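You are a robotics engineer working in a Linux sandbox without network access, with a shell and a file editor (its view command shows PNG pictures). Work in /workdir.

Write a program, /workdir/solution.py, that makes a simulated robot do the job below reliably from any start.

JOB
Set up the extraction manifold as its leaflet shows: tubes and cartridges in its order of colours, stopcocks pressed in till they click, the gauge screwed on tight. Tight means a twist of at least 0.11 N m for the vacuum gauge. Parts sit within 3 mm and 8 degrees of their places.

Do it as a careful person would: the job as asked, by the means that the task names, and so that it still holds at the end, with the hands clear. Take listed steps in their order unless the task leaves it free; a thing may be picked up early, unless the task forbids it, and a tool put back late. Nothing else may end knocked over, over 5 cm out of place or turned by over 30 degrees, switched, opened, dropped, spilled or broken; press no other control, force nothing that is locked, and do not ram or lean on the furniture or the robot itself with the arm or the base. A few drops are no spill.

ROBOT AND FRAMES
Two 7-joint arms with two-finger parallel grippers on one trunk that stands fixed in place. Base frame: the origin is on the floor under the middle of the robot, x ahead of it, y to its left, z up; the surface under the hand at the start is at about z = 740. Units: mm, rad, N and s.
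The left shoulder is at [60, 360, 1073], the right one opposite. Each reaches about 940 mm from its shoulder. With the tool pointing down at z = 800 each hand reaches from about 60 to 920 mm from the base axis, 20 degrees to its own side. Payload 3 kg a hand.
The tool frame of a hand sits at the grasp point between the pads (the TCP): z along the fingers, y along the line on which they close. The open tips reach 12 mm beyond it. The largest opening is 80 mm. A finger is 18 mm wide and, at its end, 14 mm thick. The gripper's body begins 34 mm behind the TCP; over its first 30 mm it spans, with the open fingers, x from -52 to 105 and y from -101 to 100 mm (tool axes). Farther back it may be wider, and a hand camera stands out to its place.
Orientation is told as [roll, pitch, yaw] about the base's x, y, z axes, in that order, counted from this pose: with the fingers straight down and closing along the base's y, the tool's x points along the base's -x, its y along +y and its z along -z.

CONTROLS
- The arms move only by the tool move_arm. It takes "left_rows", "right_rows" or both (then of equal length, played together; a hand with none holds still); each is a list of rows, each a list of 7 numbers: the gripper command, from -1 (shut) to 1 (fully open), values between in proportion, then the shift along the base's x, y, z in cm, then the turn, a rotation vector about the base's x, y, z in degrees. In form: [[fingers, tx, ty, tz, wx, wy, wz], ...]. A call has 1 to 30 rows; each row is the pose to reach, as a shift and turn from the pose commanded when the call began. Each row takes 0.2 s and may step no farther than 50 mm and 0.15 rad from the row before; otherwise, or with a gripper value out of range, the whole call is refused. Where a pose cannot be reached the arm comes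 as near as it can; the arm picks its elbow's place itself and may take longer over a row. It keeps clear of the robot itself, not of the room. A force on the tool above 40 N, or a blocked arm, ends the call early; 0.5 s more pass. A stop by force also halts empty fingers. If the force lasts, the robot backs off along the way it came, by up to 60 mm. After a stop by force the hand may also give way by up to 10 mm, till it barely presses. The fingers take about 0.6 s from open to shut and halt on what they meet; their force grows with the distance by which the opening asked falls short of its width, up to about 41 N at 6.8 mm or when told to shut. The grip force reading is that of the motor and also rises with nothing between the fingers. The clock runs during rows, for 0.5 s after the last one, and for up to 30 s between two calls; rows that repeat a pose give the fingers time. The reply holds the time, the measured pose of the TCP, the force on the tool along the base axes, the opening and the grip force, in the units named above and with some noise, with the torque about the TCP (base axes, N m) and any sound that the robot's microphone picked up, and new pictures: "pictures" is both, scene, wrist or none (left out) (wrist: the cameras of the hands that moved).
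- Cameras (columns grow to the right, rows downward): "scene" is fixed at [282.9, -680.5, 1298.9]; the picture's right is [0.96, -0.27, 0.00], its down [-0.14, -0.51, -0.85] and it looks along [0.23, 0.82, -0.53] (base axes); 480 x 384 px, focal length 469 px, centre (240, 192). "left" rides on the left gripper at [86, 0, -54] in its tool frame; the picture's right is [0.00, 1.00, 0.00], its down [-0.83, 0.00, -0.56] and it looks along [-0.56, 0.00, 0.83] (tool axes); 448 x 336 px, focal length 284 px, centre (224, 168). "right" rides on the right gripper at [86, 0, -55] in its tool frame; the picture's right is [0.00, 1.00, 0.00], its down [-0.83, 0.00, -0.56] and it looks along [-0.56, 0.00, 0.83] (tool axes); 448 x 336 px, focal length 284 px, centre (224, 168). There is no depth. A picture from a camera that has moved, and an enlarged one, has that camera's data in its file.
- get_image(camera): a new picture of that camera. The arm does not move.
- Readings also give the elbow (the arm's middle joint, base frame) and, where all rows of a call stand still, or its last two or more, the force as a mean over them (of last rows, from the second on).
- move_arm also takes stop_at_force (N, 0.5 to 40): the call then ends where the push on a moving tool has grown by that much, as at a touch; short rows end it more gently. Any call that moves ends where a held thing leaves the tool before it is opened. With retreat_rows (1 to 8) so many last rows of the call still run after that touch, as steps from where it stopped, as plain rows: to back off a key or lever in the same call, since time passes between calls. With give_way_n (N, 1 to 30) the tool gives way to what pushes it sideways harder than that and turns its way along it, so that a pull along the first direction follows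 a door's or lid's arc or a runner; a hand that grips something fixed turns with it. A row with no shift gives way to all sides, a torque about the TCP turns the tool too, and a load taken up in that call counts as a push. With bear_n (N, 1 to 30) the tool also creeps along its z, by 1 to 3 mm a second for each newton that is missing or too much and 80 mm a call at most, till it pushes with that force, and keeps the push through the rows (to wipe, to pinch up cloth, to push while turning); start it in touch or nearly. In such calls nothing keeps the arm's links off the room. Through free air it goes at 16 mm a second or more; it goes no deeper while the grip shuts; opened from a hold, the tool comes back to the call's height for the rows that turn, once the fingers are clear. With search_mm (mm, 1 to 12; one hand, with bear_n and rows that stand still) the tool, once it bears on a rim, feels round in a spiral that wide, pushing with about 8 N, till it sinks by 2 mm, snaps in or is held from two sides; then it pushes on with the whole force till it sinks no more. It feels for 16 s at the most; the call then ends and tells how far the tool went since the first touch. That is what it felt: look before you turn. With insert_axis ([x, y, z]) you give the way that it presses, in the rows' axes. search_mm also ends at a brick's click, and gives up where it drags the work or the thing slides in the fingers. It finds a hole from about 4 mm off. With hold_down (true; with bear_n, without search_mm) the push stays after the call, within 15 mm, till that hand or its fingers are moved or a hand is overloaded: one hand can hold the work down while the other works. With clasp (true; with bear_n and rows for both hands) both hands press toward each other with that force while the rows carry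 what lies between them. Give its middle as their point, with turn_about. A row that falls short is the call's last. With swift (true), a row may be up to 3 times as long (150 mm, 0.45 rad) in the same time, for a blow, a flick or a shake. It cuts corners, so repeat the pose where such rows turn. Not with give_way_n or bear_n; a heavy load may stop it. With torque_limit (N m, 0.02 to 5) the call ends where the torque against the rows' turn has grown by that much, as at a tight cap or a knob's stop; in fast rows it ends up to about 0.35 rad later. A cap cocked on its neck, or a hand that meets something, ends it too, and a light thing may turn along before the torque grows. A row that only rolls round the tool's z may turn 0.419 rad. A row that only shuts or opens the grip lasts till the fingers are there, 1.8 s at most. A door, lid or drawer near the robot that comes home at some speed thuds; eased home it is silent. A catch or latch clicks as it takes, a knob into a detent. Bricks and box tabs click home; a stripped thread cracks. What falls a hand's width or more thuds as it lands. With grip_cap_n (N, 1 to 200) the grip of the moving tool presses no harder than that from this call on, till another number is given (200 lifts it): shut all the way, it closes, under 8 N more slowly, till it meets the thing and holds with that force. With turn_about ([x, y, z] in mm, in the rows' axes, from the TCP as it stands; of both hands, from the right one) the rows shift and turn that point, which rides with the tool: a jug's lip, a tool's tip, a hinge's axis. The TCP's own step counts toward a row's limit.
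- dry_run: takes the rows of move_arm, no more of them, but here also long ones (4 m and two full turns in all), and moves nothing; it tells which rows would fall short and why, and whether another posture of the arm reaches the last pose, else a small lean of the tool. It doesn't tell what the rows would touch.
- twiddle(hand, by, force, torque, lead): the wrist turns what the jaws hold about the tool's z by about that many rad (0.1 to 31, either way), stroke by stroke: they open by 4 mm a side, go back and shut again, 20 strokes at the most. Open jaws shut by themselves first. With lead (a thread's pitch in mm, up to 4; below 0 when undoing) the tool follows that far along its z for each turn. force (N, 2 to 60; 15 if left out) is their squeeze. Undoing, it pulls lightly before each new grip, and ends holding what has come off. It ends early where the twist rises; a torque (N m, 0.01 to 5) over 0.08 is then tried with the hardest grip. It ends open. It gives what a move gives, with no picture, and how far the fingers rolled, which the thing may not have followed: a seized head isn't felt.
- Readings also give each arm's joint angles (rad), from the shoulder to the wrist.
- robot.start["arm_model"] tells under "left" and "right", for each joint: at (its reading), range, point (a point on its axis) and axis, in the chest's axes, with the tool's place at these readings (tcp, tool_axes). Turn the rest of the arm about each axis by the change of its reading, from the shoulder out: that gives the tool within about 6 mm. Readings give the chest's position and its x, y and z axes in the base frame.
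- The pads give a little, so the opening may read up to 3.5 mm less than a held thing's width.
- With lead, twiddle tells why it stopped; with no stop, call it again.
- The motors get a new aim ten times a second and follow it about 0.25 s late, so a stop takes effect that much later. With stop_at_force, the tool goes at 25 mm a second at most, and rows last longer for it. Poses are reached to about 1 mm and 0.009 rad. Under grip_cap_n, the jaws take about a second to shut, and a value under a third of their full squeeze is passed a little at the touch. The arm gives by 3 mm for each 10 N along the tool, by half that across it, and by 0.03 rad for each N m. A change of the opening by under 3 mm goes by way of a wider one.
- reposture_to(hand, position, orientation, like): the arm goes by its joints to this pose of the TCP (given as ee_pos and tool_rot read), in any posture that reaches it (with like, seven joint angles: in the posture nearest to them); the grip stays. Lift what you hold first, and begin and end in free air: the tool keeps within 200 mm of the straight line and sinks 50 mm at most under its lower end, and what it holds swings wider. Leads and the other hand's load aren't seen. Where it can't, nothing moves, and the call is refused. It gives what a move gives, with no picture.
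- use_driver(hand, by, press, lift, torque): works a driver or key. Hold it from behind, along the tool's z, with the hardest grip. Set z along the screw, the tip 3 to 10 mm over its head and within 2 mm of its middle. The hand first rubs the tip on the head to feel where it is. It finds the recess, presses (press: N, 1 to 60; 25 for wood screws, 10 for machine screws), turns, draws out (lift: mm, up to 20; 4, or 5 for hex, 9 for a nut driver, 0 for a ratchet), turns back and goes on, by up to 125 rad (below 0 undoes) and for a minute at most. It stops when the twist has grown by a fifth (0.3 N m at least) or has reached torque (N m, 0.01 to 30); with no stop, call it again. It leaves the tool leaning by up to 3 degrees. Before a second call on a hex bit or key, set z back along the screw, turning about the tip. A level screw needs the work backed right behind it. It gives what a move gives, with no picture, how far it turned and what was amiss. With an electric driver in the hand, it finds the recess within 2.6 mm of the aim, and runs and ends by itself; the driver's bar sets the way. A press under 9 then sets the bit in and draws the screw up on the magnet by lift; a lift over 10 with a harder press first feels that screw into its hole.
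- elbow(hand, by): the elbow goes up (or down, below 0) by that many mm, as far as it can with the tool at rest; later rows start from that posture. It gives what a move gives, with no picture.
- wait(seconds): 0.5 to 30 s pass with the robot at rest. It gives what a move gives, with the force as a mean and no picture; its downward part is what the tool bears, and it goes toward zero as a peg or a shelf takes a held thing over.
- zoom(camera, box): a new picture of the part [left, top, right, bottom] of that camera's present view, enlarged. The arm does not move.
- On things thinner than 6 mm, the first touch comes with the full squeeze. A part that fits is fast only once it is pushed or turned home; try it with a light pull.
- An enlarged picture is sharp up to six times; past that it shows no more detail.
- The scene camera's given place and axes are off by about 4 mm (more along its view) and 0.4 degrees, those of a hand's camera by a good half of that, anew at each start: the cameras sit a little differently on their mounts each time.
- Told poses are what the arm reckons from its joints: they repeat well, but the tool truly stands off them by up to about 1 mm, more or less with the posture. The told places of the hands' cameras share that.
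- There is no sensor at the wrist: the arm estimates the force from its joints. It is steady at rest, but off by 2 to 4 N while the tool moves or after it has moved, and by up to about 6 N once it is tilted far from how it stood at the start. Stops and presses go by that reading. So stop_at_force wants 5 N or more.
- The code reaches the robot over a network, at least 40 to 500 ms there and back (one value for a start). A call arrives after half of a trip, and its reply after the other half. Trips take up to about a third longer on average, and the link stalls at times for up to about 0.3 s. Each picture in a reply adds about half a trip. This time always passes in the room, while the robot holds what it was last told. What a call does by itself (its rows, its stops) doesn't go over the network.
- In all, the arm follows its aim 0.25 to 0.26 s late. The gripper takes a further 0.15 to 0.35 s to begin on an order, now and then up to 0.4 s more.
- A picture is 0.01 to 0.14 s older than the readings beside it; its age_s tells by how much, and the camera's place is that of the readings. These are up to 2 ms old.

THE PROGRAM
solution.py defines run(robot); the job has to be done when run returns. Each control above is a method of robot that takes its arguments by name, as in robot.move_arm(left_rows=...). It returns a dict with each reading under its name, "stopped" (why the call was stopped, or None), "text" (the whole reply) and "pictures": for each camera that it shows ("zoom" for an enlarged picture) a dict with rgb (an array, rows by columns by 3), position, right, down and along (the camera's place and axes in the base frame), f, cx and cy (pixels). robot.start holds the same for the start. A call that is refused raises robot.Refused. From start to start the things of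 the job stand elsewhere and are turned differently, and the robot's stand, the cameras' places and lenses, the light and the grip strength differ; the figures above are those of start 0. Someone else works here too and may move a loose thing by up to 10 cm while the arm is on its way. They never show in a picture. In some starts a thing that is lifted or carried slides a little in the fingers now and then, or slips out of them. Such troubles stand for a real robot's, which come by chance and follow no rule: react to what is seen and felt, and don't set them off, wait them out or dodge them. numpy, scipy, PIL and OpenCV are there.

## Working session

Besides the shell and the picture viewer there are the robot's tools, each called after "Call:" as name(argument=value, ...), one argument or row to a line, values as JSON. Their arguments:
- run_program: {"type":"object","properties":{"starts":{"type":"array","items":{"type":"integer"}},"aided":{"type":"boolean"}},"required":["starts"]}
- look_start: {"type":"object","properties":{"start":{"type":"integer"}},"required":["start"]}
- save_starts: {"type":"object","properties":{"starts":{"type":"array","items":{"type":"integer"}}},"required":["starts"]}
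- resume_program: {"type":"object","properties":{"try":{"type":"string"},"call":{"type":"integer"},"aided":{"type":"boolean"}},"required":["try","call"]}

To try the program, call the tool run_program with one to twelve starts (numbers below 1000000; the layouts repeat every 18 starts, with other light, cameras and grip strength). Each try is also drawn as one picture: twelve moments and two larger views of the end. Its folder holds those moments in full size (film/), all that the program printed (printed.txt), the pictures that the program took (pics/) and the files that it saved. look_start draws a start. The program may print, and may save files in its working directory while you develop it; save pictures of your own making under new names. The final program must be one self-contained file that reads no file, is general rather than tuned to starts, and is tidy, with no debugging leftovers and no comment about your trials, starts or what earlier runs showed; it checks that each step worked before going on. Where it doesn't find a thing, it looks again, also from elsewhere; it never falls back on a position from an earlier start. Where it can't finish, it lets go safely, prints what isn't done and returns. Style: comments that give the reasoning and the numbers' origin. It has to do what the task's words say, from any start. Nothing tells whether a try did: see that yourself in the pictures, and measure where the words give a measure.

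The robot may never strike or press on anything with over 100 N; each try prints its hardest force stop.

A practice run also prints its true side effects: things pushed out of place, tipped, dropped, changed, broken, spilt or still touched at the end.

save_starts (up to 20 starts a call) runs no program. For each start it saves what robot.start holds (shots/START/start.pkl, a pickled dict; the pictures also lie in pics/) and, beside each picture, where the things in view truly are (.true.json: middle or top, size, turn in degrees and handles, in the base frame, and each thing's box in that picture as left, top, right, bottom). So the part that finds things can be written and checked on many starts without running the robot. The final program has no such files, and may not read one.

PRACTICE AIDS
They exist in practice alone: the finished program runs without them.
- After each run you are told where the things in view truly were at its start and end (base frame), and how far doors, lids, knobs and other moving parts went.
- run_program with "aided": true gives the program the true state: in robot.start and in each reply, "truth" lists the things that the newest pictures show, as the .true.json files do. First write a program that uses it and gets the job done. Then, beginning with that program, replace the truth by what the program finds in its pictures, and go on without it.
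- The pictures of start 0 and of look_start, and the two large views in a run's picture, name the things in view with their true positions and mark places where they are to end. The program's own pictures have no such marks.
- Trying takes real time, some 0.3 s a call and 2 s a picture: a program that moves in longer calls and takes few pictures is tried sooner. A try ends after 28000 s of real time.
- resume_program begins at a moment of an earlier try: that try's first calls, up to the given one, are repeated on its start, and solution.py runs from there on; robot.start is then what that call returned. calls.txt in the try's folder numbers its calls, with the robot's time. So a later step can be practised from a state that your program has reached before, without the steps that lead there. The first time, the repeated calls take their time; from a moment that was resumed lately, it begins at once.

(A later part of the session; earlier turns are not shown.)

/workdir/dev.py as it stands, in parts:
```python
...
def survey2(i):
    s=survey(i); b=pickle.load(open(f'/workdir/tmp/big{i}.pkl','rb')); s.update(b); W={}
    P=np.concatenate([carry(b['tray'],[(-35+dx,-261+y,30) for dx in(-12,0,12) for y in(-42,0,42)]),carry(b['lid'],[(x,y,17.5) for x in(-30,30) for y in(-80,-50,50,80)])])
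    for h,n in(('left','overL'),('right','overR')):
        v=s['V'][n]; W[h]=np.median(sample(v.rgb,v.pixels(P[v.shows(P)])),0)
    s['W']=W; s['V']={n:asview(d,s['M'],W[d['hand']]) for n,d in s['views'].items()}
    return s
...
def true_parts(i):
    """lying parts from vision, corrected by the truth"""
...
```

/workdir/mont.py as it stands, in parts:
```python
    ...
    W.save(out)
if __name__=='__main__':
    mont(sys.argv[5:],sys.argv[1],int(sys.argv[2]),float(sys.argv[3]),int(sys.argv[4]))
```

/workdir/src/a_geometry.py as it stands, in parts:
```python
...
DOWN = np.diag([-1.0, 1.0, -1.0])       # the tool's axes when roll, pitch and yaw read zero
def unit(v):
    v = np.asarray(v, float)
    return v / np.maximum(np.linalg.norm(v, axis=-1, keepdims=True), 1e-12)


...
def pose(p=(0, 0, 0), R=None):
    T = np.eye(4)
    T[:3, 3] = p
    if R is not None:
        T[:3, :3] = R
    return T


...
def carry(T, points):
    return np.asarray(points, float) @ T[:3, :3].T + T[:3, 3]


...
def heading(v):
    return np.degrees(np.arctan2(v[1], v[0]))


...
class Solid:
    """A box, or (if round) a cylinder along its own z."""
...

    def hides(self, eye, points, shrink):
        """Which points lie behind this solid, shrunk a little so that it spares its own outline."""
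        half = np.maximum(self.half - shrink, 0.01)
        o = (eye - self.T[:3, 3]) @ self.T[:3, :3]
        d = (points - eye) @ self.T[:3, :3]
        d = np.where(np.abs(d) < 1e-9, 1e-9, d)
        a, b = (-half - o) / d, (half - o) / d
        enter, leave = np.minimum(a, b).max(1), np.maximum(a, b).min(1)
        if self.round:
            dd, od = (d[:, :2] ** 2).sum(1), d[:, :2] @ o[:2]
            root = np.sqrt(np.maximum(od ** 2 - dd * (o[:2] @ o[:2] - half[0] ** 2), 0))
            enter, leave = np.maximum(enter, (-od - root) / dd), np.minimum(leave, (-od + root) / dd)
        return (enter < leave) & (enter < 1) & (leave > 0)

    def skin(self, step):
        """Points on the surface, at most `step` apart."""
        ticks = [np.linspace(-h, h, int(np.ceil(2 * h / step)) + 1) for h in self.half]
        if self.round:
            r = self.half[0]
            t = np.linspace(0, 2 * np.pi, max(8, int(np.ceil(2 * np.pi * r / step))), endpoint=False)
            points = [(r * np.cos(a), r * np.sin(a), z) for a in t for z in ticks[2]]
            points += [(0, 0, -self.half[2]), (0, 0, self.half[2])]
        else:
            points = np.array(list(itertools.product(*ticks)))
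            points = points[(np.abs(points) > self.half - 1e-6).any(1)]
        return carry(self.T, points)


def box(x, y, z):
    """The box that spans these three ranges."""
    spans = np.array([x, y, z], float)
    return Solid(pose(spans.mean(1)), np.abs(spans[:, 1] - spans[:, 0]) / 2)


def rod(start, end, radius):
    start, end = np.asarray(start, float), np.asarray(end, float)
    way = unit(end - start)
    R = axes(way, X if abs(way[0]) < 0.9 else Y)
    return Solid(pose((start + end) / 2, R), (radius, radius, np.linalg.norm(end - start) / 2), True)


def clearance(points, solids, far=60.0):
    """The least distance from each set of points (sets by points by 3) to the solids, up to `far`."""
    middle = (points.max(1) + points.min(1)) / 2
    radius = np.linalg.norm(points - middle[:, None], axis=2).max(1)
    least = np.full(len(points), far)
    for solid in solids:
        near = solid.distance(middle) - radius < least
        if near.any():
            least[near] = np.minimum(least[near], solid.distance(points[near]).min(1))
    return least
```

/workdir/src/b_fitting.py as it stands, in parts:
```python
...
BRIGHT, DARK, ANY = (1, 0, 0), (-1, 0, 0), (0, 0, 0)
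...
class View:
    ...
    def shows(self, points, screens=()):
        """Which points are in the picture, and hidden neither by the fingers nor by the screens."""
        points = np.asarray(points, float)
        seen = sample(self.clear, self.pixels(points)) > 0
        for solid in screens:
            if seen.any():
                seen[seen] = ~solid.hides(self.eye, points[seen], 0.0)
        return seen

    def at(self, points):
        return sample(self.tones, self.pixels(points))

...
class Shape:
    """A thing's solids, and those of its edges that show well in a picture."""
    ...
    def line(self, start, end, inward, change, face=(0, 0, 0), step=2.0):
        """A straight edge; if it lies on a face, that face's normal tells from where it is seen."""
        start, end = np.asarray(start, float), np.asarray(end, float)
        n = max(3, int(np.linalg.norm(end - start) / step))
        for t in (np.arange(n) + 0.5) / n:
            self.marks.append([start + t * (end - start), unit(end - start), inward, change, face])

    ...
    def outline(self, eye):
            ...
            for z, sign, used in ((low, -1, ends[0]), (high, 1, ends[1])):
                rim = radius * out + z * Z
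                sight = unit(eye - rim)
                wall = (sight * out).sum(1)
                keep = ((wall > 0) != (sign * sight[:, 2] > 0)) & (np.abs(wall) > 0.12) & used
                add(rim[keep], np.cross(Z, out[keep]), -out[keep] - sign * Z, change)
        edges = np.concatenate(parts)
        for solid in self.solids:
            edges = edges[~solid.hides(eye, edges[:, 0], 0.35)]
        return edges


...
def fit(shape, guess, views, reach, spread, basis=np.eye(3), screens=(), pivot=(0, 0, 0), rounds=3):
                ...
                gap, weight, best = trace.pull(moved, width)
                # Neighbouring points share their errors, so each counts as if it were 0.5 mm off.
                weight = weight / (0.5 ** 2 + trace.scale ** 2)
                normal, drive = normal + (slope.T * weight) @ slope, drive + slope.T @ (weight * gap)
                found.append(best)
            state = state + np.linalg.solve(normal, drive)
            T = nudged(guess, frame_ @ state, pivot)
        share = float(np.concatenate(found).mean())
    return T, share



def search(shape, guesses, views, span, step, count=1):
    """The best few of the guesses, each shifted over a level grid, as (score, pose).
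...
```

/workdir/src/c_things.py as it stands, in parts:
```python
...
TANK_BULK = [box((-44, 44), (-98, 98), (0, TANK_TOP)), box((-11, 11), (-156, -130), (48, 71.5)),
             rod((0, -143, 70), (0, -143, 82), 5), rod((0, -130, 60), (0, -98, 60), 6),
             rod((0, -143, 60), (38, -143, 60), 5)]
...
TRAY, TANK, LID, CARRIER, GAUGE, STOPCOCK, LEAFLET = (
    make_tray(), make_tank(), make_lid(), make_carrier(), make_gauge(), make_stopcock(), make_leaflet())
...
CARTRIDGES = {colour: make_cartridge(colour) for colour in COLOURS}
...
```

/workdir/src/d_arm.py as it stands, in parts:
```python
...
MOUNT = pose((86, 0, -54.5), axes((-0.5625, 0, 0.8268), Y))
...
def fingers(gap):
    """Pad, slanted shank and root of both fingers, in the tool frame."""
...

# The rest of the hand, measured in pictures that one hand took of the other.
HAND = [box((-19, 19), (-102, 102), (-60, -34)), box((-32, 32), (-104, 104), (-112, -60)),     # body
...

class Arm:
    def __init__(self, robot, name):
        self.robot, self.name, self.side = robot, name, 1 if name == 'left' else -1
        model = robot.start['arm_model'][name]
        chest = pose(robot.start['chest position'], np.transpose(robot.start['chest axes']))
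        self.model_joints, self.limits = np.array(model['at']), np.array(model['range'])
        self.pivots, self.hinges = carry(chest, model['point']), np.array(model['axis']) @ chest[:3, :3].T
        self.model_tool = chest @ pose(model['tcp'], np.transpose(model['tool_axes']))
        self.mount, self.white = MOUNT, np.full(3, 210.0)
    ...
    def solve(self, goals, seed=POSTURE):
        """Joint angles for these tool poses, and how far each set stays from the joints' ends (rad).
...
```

View /workdir/tmp/all.png

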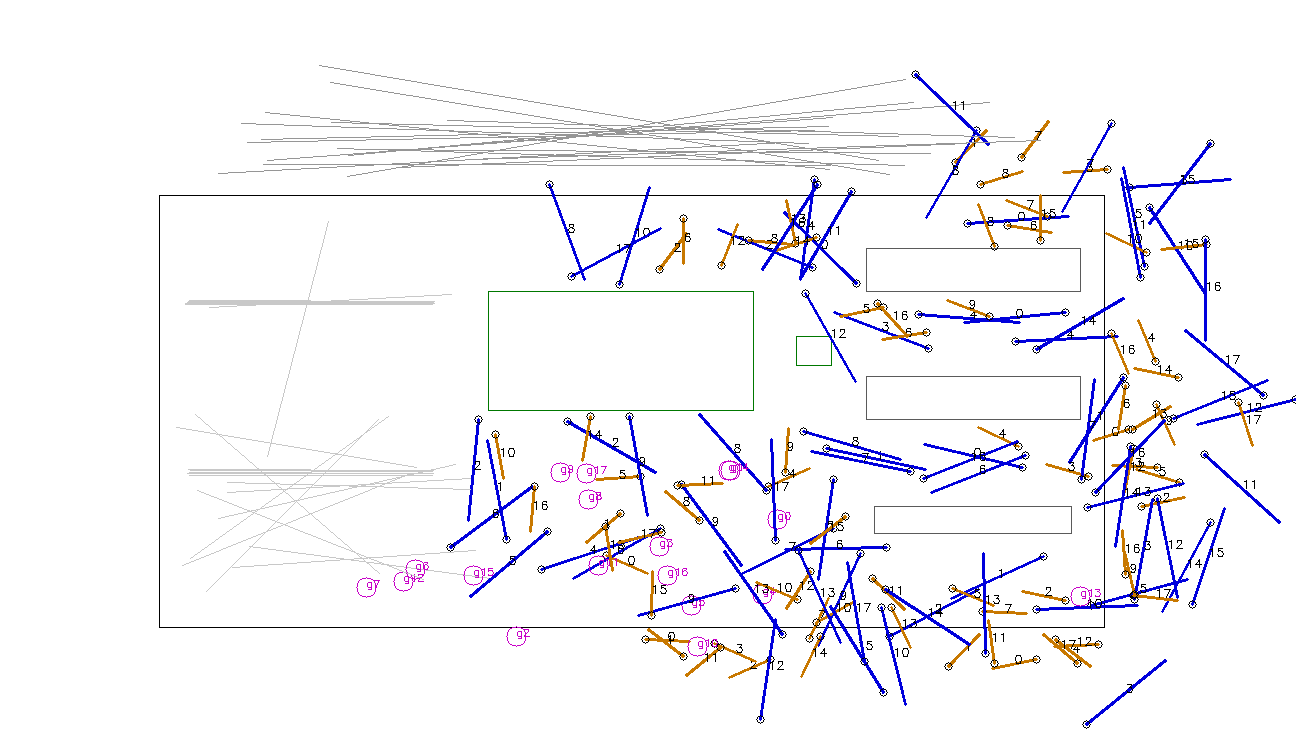

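```bash
cd /workdir && python - <<'E'
import pickle,glob,json,numpy as np
np.set_printoptions(suppress=True,precision=2,linewidth=170)
for i in sorted(glob.glob('shots/*'),key=lambda p:int(p.split('/')[1]))[:20]:
    T={}
    for f in glob.glob(i+'/pics/*.true.json'):
        d=json.load(open(f))
        for t in (d if isinstance(d,list) else d.get('things',[])): T[t['name']]=t
    s=pickle.load(open(i+'/start.pkl','rb'))
    print(i,[T[n].get('centre') for n in T if 'tray' in n or 'tank' in n],s['chest position'],s['left_ee_pos'],s['right_ee_pos'])
print(list(T))
m=s['arm_model']['left']
for k in m: print(k,np.array(m[k]).tolist())
E
cat runs/012_start2/calls.txt | tail -18 | cut -c1-150
```

```text
shots/0 [[550.0, 79.0, 812.0]] [-0.1, -0.0, 1072.9] [600.4, 334.9, 1099.6] [483.0, -204.0, 1124.4]
shots/1 [[550.0, 79.0, 812.0]] [0.1, 0.2, 1073.0] [496.1, 174.8, 1063.1] [540.2, -169.8, 1047.8]
shots/2 [[550.0, 79.0, 812.0]] [0.0, -0.0, 1072.9] [543.8, 242.0, 1083.3] [485.2, -208.5, 1047.7]
shots/3 [[500.0, 29.0, 812.0]] [0.0, 0.0, 1072.9] [546.6, 36.0, 1084.4] [481.7, -319.2, 1128.8]
shots/4 [[650.0, 129.0, 812.0]] [0.1, -0.1, 1073.2] [516.9, 334.0, 1042.2] [586.4, -124.6, 1135.8]
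shots/5 [[500.0, 129.0, 812.0], [455.0, 150.0, 758.0]] [0.1, 0.1, 1073.1] [492.3, 295.7, 1077.3] [599.0, -199.4, 1059.5]
shots/6 [[600.0, 79.0, 812.0]] [0.1, -0.1, 1072.9] [583.3, 341.2, 1129.9] [554.6, -177.1, 1117.8]
shots/7 [[600.0, 129.0, 812.0]] [-0.1, -0.1, 1073.0] [614.3, 292.3, 1110.3] [470.5, -224.6, 1080.8]
shots/8 [[650.0, 29.0, 812.0]] [-0.1, 0.1, 1073.1] [582.9, 153.6, 1123.1] [568.5, -263.2, 1044.0]
shots/9 [[500.0, -21.0, 812.0]] [-0.2, 0.0, 1073.0] [332.3, 48.7, 1123.8] [455.8, -334.8, 1129.4]
shots/10 [[650.0, 79.0, 812.0]] [-0.1, 0.1, 1073.0] [497.8, 187.8, 1090.3] [523.0, -297.2, 1077.7]
shots/11 [] [0.0, 0.0, 1073.0] [652.1, 237.7, 1132.2] [528.4, -270.5, 1037.1]
shots/12 [[600.0, -21.0, 812.0]] [-0.1, -0.1, 1072.8] [585.8, 2.5, 1057.0] [460.6, -428.8, 1089.5]
shots/13 [[700.0, 79.0, 812.0]] [0.0, -0.0, 1073.0] [469.6, 231.3, 1062.0] [548.6, -209.0, 1064.9]
shots/14 [[500.0, 79.0, 812.0]] [-0.0, 0.2, 1072.9] [634.7, 192.9, 1040.3] [493.0, -263.0, 1129.4]
shots/15 [[500.0, 179.0, 812.0]] [-0.1, 0.1, 1073.1] [543.1, 200.4, 1135.9] [496.4, -238.0, 1132.3]
shots/16 [[500.0, -21.0, 812.0]] [-0.1, -0.0, 1073.1] [408.7, 31.8, 1099.1] [537.1, -440.2, 1048.8]
shots/17 [[500.0, -21.0, 812.0]] [0.1, -0.2, 1073.1] [562.7, 199.3, 1140.5] [572.8, -317.4, 1120.7]
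['tube carrier', 'manifold lid', 'collection tube', 'extraction cartridge', 'stopcock', 'vacuum gauge', 'manifold tank']
at [0.21625, -0.10175, 0.08936, 2.00695, 0.01047, 1.23569, 0.30072]
range [[-2.86234, 2.86234], [-1.72788, 1.72788], [-2.86234, 2.86234], [0.10472, 3.03687], [-2.86234, 2.86234], [-0.57596, 3.12414], [-3.64774, 2.07694]]
point [[60.0, 360.0, 0.0], [60.0, 360.0, 0.0], [28.7, 366.9, 314.4], [106.9, 342.1, 322.7], [478.8, 225.4, 274.5], [478.8, 225.4, 274.5], [562.9, 199.2, 167.5]]
axis [[0.0, 0.0, -1.0], [0.2146, 0.9767, 0.0], [0.0992, -0.0218, -0.9948], [0.3005, 0.9537, 0.0091], [-0.9017, 0.281, 0.3286], [0.2972, 0.9548, -0.0009], [-0.0001, 0.001, 1.0]]
slides [False, False, False, False, False, False, False]
tcp [562.9, 199.1, 67.5]
tool_axes [[-1.0, 0.0011, -0.0001], [0.0011, 1.0, -0.001], [0.0001, -0.001, -1.0]]
62 108.2 s move_arm
63 111.8 s move_arm
64 113.7 s move_arm
65 115.1 s move_arm
66 115.1 s get_image
67 115.2 s zoom
68 119.2 s move_arm
69 120.8 s move_arm
70 122.6 s move_arm
71 125.0 s move_arm
72 127.1 s move_arm
73 127.2 s zoom
74 128.8 s move_arm
75 130.5 s move_arm
76 131.7 s move_arm
77 131.7 s get_image
78 131.8 s get_image
79 131.9 s zoom
```

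```bash
cd /workdir && cp -r src src_old && python - <<'E'
import re
s=open('src/a_geometry.py').read()
old=s[s.index('    def hides(self'):s.index('    def skin(self')]
new='''    def grown(self, margin):
        return Solid(self.T, np.maximum(self.half + margin, 0.01), self.round)

    def span(self, starts, ways):
        """At which multiples of their ways lines enter and leave the solid; a miss leaves first."""
        o, d = (starts - self.T[:3, 3]) @ self.T[:3, :3], ways @ self.T[:3, :3]
        d = np.where(np.abs(d) < 1e-6, 1e-6, d)
        a, b = (-self.half - o) / d, (self.half - o) / d
        enter, leave = np.minimum(a, b).max(-1), np.maximum(a, b).min(-1)
        if self.round:
            dd, od, oo = ((u[..., :2] * v[..., :2]).sum(-1) for u, v in ((d, d), (o, d), (o, o)))
            root = np.sqrt(np.maximum(od ** 2 - dd * (oo - self.half[0] ** 2), 0))
            enter, leave = np.maximum(enter, (-od - root) / dd), np.minimum(leave, (-od + root) / dd)
        return enter, leave

    def hides(self, eye, points):
        enter, leave = self.span(eye, points - eye)
        return (enter < leave) & (enter < 1) & (leave > 0)

'''
s=s.replace(old,new)
s=s[:s.index('def clearance')]+'''def riding(poses, points):
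    """The same points carried by each of the poses: poses by points by 3."""
    return points @ poses[:, :3, :3].transpose(0, 2, 1) + poses[:, None, :3, 3]


class Relief:
    """How high the solids stand over each square mm of the table.

    The hand comes down on things from straight above, so whatever is over the relief is also free
    all the way up.
    """
    CORNER, SIZE = np.array([0, -1000]), np.array([1200, 2000])

    def __init__(self, solids, floor):
        self.heights = np.full(self.SIZE, floor, np.float32)
        for solid in solids:
            corners = carry(solid.T, solid.half * list(itertools.product((-1, 1), repeat=3)))
            (x0, y0), (x1, y1) = self.cells(corners.min(0)), self.cells(corners.max(0)) + 1
            grid = np.moveaxis(np.mgrid[x0:x1, y0:y1, :1], 0, -1)[:, :, 0] + (*self.CORNER + 0.5, 0)
            enter, leave = solid.span(grid, Z)
            patch = self.heights[x0:x1, y0:y1]
            np.maximum(patch, np.where(enter < leave, leave, floor), out=patch)

    def cells(self, points):
        return np.clip((points[..., :2] - self.CORNER).astype(int), 0, self.SIZE - 1)

    def under(self, points):
        cells = self.cells(points)
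        return self.heights[cells[..., 0], cells[..., 1]]

    def rise(self, poses, points):
        """How far each pose would have to rise for the points that ride on it to be clear."""
        poses = np.reshape(poses, (-1, 4, 4))
        lots = (riding(poses[k:k + 200], points) for k in range(0, len(poses), 200))
        return np.concatenate([np.zeros(0)] + [(self.under(lot) - lot[..., 2]).max(1) for lot in lots])
'''
open('src/a_geometry.py','w').write(s)
s=open('src/b_fitting.py').read()
s=s.replace("~solid.hides(self.eye, points[seen], 0.0)","~solid.hides(self.eye, points[seen])")
s=s.replace("            edges = edges[~solid.hides(eye, edges[:, 0], 0.35)]","            edges = edges[~solid.grown(-0.35).hides(eye, edges[:, 0])]      # shrunk, to spare its own outline")
s=s.replace("    return T, share\n\n\n\ndef search","    return T, share\n\n\ndef search")
open('src/b_fitting.py','w').write(s)
s=open('src/d_arm.py').read()
old=s[s.index('# The rest of the hand'):s.index('class Arm')]
new='''def finger_skin(gap):
    """Points on both fingers. The shank slants out from 16 to 26.5 mm and is set back behind the pad."""
    points = []
    for z in (12.2, 9, 6, 3, 0, -3, -5.5, -6, -9, -12, -15, -19, -23, -28, -34):
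        half, inner, outer = (9, 0, 15) if z >= -5.5 else (10.5, 7, np.interp(-z, (5.5, 23), (16, 26.5)))
        grid = np.stack(np.meshgrid(np.linspace(-half, half, 7), np.linspace(inner, outer, 6) + gap / 2, z), -1)
        points += [grid.reshape(-1, 3)] if z > 12 else [grid[[0, -1]].reshape(-1, 3), grid[:, [0, -1]].reshape(-1, 3)]
    points = np.concatenate(points)
    return np.concatenate([points, points * (1, -1, 1)])


def finger_edges(gap):
    """Those edges of the dark finger ends that the hand's own camera sees."""
    shape = Shape()
    for side in (-1, 1):
        y = side * (gap / 2 + np.array([2.0, 2.5, 7.5, 8.4, 9.0, 9.72]))
        shape.line((8.75, y[5], -5), (8.75, y[5], 7), -side * Y, DARK, step=0.6)
        shape.line((7.3, y[1], 11.09), (7.3, y[4], 11.09), -Z, DARK, step=0.5)
        shape.line((-8.75, y[0], -5.4), (-8.75, y[2], -5.4), Z, DARK, step=0.5)
        shape.line((-7.5, y[3], -5.4), (7.5, y[3], -5.4), -side * Y, DARK, step=1)
    return shape


# The rest of the hand, measured in pictures that one hand took of the other: its body, the box at its
# side, the camera and its stalk, then the flange, the guiding grip and the wrist.
HAND = np.concatenate([solid.skin(step) for solid, step in (
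    (box((-19, 19), (-102, 102), (-60, -34)), 9), (box((-32, 32), (-104, 104), (-112, -60)), 13),
    (box((-53, -30), (-18, 18), (-82, -44)), 9), (Solid(pose((95.5, 0, -66.5), MOUNT[:3, :3]), (12.5, 14, 12.5)), 9),
    (rod((30, 0, -95), (85, 0, -72), 8), 10), (rod((0, 0, -110), (0, 0, -170), 46), 18),
    (rod((0, 0, -135), (-66, 66, -135), 26), 18), (rod((0, 0, -170), (0, 0, -280), 62), 22))])


'''
s=s.replace(old,new)
open('src/d_arm.py','w').write(s)
E
cat > tmp/g1.py <<'E'
import sys; sys.path.insert(0,'/workdir')
from dev import *
TABLE=740.
PAD=box((-9.6,9.6),(-99,99),(-34,12.7))
def side_grasps(shape,T,skews,stations):
    axis=T[:3,2]; across=unit(np.cross(Z,axis)); up=np.cross(axis,across)
    rows=np.array(list(itertools.product(skews,range(-48,49,8),(0,-8,8,-16,16),(1,-1),stations,(5.5,3))),float)
    skew,lean,roll,flip,station,depth=rows.T
    level=np.column_stack([axis,across,up])
    R=level@Rotation.from_euler('ZX',np.c_[skew,roll],degrees=True).as_matrix()
    tool=R@Rotation.from_euler('y',lean[:,None],degrees=True).as_matrix()@DOWN
    tool[:,:,:2]*=flip[:,None,None]
    h=9*np.abs(np.sin(np.radians(lean)))+8.85*np.cos(np.radians(lean))
    G=np.tile(np.eye(4),(len(rows),1,1)); G[:,:3,:3]=tool
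    G[:,:3,3]=T[:3,3]+station[:,None]*axis+(h-depth)[:,None]*R[:,:,2]-3.35*tool[:,:,2]
    return rows,G
def widths(shape,T,G):
    skin=carry(T,np.concatenate([s.skin(2.5) for s in shape.solids]))
    q=(skin-G[:,None,:3,3])@G[:,:3,:3]
    e,l=PAD.span(q,-G[:,None,2,:3]*(1,0,1))
    return 2*np.where((e<l)&(l>0),np.abs(q[...,1]),0).max(1)
class R: pass
def feasible(shape,T,solids,floors,arms,skews):
    rows,G=side_grasps(shape,T,skews,(20,) if shape is STOPCOCK and skews==(0,) else (8,14,20) if shape is STOPCOCK else (50,) if skews==(0,) else (10,29.5,50))
    ok=Relief([s.grown(4) for s in solids+floors],TABLE+4).rise(G,HAND)<0
    rows,G=rows[ok],G[ok]
    if not len(G): return rows,G,np.zeros(0),np.zeros((2,0))
    w=widths(shape,T,G); best=np.zeros(len(G))
    for slack in (1.5,3,5):
        rel=Relief([s.grown(slack) for s in solids]+[s.grown(.8) for s in floors],TABLE+.8)
        op=np.ceil(w+2*slack); shut=np.where(np.abs(rows[:,0])>80,w-2,14).round()
        good=op<=80
        for arr in (op,shut,((op+shut)/2).round()):
            for o in np.unique(arr[good]):
                m=good&(arr==o); good[m]=rel.rise(G[m],finger_skin(o))<0
        best[good]=slack
    m=best>0; rows,G,best=rows[m],G[m],best[m]
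    if len(G)>600:
        k=np.argsort(np.abs(rows[:,0])+np.random.rand(len(G))*20)[:600]; rows,G,best=rows[k],G[k],best[k]
    reach=np.array([a.solve(G)[1] for a in arms]) if len(G) else np.zeros((2,0))
    m=reach.max(0)>.05
    return rows[m],G[m],best[m],reach[:,m]
if __name__=='__main__':
  for i in map(int,sys.argv[1:]):
    s=survey2(i); K=pose(s['kit']); P=true_parts(i); r=R(); r.start=s['start']; A=[Arm(r,h) for h in('left','right')]
    fixed=[x.at(s['leaflet']) for x in LEAFLET.solids]+[x.at(K) for x in TRAY.solids[5:]]+[x.at(s['gauge']) for x in GAUGE.solids]
    tank=[x.at(K) for x in TANK_BULK]+[box((-44,44),(-98,98),(0,146)).at(K)]
    floors=[x.at(K) for x in TRAY.solids[:5]]; o=[]; t0=time.time()
    for k,(kind,T) in enumerate(P):
        sh=STOPCOCK if kind=='stopcock' else CARTRIDGES[kind]
        rows,G,b,re=feasible(sh,T,fixed+tank,floors,A,(0,))
        if len(G) and b.max()>=3: o.insert(0,f"{kind[0]}{rows[b>=3,1].max():.0f}"); continue
        q=(T[:3,3]+T[:3,2]*(12 if kind=='stopcock' else 30)-s['kit'])[:2].round()
        txt=f"\n   {kind} {q} top {heading(T[:3,2]):.0f}: plain {b.max() if len(G) else 0}"
        for name,so in (('with',fixed+tank),('without',fixed)):
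            rows,G,b,re=feasible(sh,T,so,floors,A,(0,15,-15,30,-30,45,-45,60,-60,75,-75,90))
            txt+=f" | {name}: "+' '.join(f"{sk:.0f}:{b[np.abs(rows[:,0])==sk].max():.0f}" for sk in np.unique(np.abs(rows[:,0])))
            if len(G) and b.max()>=3: break
        o.append(txt)
    print(i,f'{time.time()-t0:.0f}s',*o,flush=True)
E
(python tmp/g1.py 0 1 2 3 4 5 6 7 8 > tmp/g1a.txt 2>&1 & python tmp/g1.py 9 10 11 12 13 14 15 16 17 > tmp/g1b.txt 2>&1; wait); cat tmp/g1a.txt tmp/g1b.txt
```

```text
0 11s g48 s16 s48 s8 
   stopcock [-231. -295.] top -79: plain 0 | with: 45:5 60:5 75:5 90:5 
   red [  97. -294.] top 94: plain 0 | with: 90:2 | without: 90:2 
   yellow [  25. -292.] top -84: plain 0 | with: 90:2 | without: 90:2 
   blue [  76. -148.] top -134: plain 0 | with: 30:5 45:5 60:2
1 10s r48 s-24 s48 s-8 
   stopcock [-219.  -36.] top -127: plain 0 | with: 30:2 45:5 60:5 
   yellow [ -80. -189.] top 78: plain 1.5 | with: 0:2 15:2 30:2 45:3 60:5 90:2 
   green [-168. -279.] top -65: plain 1.5 | with: 0:5 15:5 30:5 45:5 
   blue [ -51. -352.] top -33: plain 0 | with: 30:5 45:5 60:5 75:5 90:3
2 5s g-32 y48 s48 s32 s-40 
   stopcock [ 71. -37.] top 144: plain 0 | with:  | without: 0:5 15:5 30:5 45:5 60:5 
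   red [-71.   7.] top 60: plain 0 | with: 30:5 45:5 60:5 
   blue [  76. -107.] top -112: plain 0 | with: 60:5
3 9s b48 g48 y48 s48 
   stopcock [-222.  -81.] top 65: plain 0 | with: 45:5 60:5 75:5 
   stopcock [ 133. -348.] top -86: plain 0 | with: 30:5 45:5 60:5 75:5 90:5 
   stopcock [ -89. -334.] top -105: plain 1.5 | with: 0:2 15:3 30:3 45:3 60:5 75:5 90:5 
   red [  15. -193.] top -111: plain 0 | with:  | without: 0:2 30:2 45:3 60:5 90:2
4 10s b48 s48 
   stopcock [-221. -332.] top 53: plain 0 | with: 30:5 45:5 60:5 75:5 
   stopcock [ -95. -121.] top 113: plain 0 | with: 45:5 60:5 75:5 90:5 
   stopcock [ -65. -283.] top -115: plain 0 | with: 60:3 
   red [  24. -258.] top 86: plain 0 | with: 90:2 | without: 90:2 
   yellow [  90. -138.] top -8: plain 0 | with: 0:5 15:5 30:5 
   green [   9. -330.] top 93: plain 1.5 | with: 0:3 15:3 30:3 45:5 60:5 75:5 90:2
5 5s b8 g8 y48 r48 s40 s48 
   stopcock [-94.  -2.] top -86: plain 0 | with: 60:5 75:5 90:5 
   stopcock [  30. -182.] top -78: plain 0 | with: 30:2 | without: 30:3 45:3 60:5 75:5
6 10s b-8 g32 y8 r48 
   stopcock [ -38. -372.] top -9: plain 0 | with: 75:5 90:5 
   stopcock [  11. -213.] top -81: plain 0 | with: 45:2 | without: 45:2 60:5 75:5 90:5 
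   stopcock [ 85. -46.] top 1: plain 0 | with:  | without: 0:5 15:5 30:5 45:5 60:5 
   stopcock [  91. -299.] top 80: plain 0 | with: 75:2 | without: 75:2
7 5s g48 y40 r32 s16 s-8 s48 
   stopcock [ 104. -304.] top -111: plain 0 | with: 0:2 15:2 30:2 45:3 60:5 75:5 90:5 
   blue [ -82. -178.] top -101: plain 1.5 | with: 0:3 15:3 30:3 45:3 60:5 75:3 90:2
8 7s b16 y48 r-16 s48 
   stopcock [  81. -108.] top 84: plain 0 | with: 75:5 
   stopcock [  90. -272.] top -160: plain 0 | with: 15:3 30:2 
   stopcock [ 127. -278.] top 106: plain 0 | with: 75:5 
   green [88. 40.] top 20: plain 0 | with:  | without: 0:5 15:5 30:5
9 7s g-8 y48 r40 s48 s24 
   stopcock [  30. -261.] top -111: plain 0 | with:  | without:  
   stopcock [-168. -378.] top -166: plain 0 | with: 45:3 60:5 75:5 90:5 
   blue [-85. -13.] top 11: plain 0 | with: 0:5 15:5 30:5
10 6s b48 g32 r48 s48 s48 s48 
   stopcock [-75.  90.] top 10: plain 0 | with: 0:5 15:5 30:5 45:5 60:3 
   yellow [ 85. -10.] top 162: plain 0 | with:  | without: 0:5 15:5
11 5s b48 g40 y8 r24 s40 s32 
   stopcock [-99. -55.] top 92: plain 0 | with: 30:5 45:5 60:5 75:5 90:5 
   stopcock [-228.  -64.] top -50: plain 0 | with: 15:5 30:5 45:5 60:5 75:5
12 10s b48 g40 y48 s32 
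   stopcock [ 75. -79.] top 158: plain 0 | with:  | without: 0:5 15:5 30:5 45:5 
   stopcock [ -85. -377.] top -12: plain 0 | with: 60:5 75:5 90:5 
   stopcock [-218. -341.] top -87: plain 0 | with: 60:5 75:5 90:5 
   red [  10. -155.] top 30: plain 0 | with:  | without: 0:5 15:5 30:5
13 5s b48 g24 y48 r48 s40 s0 s24 
   stopcock [  92. -127.] top -168: plain 0 | with:  | without: 0:5 15:5 30:5 45:5 60:5 75:5 90:5
14 11s y48 r48 s48 
   stopcock [-61.  25.] top -10: plain 0 | with:  | without: 0:5 15:5 30:5 
   stopcock [-223. -142.] top -26: plain 1.5 | with: 0:5 15:5 30:5 45:5 
   stopcock [  80. -132.] top -71: plain 1.5 | with: 0:2 15:5 30:5 60:5 75:5 90:5 
   green [  20. -340.] top 120: plain 1.5 | with: 0:2 15:2 30:5 45:5 60:5 75:5 90:2 
   blue [-108. -372.] top -9: plain 0 | with: 15:5 30:5 45:2 60:5 75:3 90:2
15 4s b48 g48 y48 r48 s48 s48 s-40 
   stopcock [  95. -311.] top -180: plain 0 | with: 0:5 15:3
16 7s b0 g48 r48 s40 s0 
   stopcock [  26. -199.] top 42: plain 0 | with:  | without: 30:3 45:5 60:3 
   stopcock [-153. -373.] top -177: plain 0 | with: 75:5 90:5 
   yellow [ -81. -259.] top 112: plain 0 | with: 0:2 15:2 30:2 45:5 60:5 75:5
17 8s b48 y48 r48 s48 s40 
   stopcock [-137.  -18.] top -76: plain 0 | with: 15:3 30:5 45:5 60:5 75:5 90:5 
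   stopcock [-223. -328.] top -130: plain 1.5 | with: 0:2 15:5 30:5 45:5 60:5 75:3 
   green [73.  4.] top 119: plain 0 | with:  | without: 0:5 15:5 30:5
```

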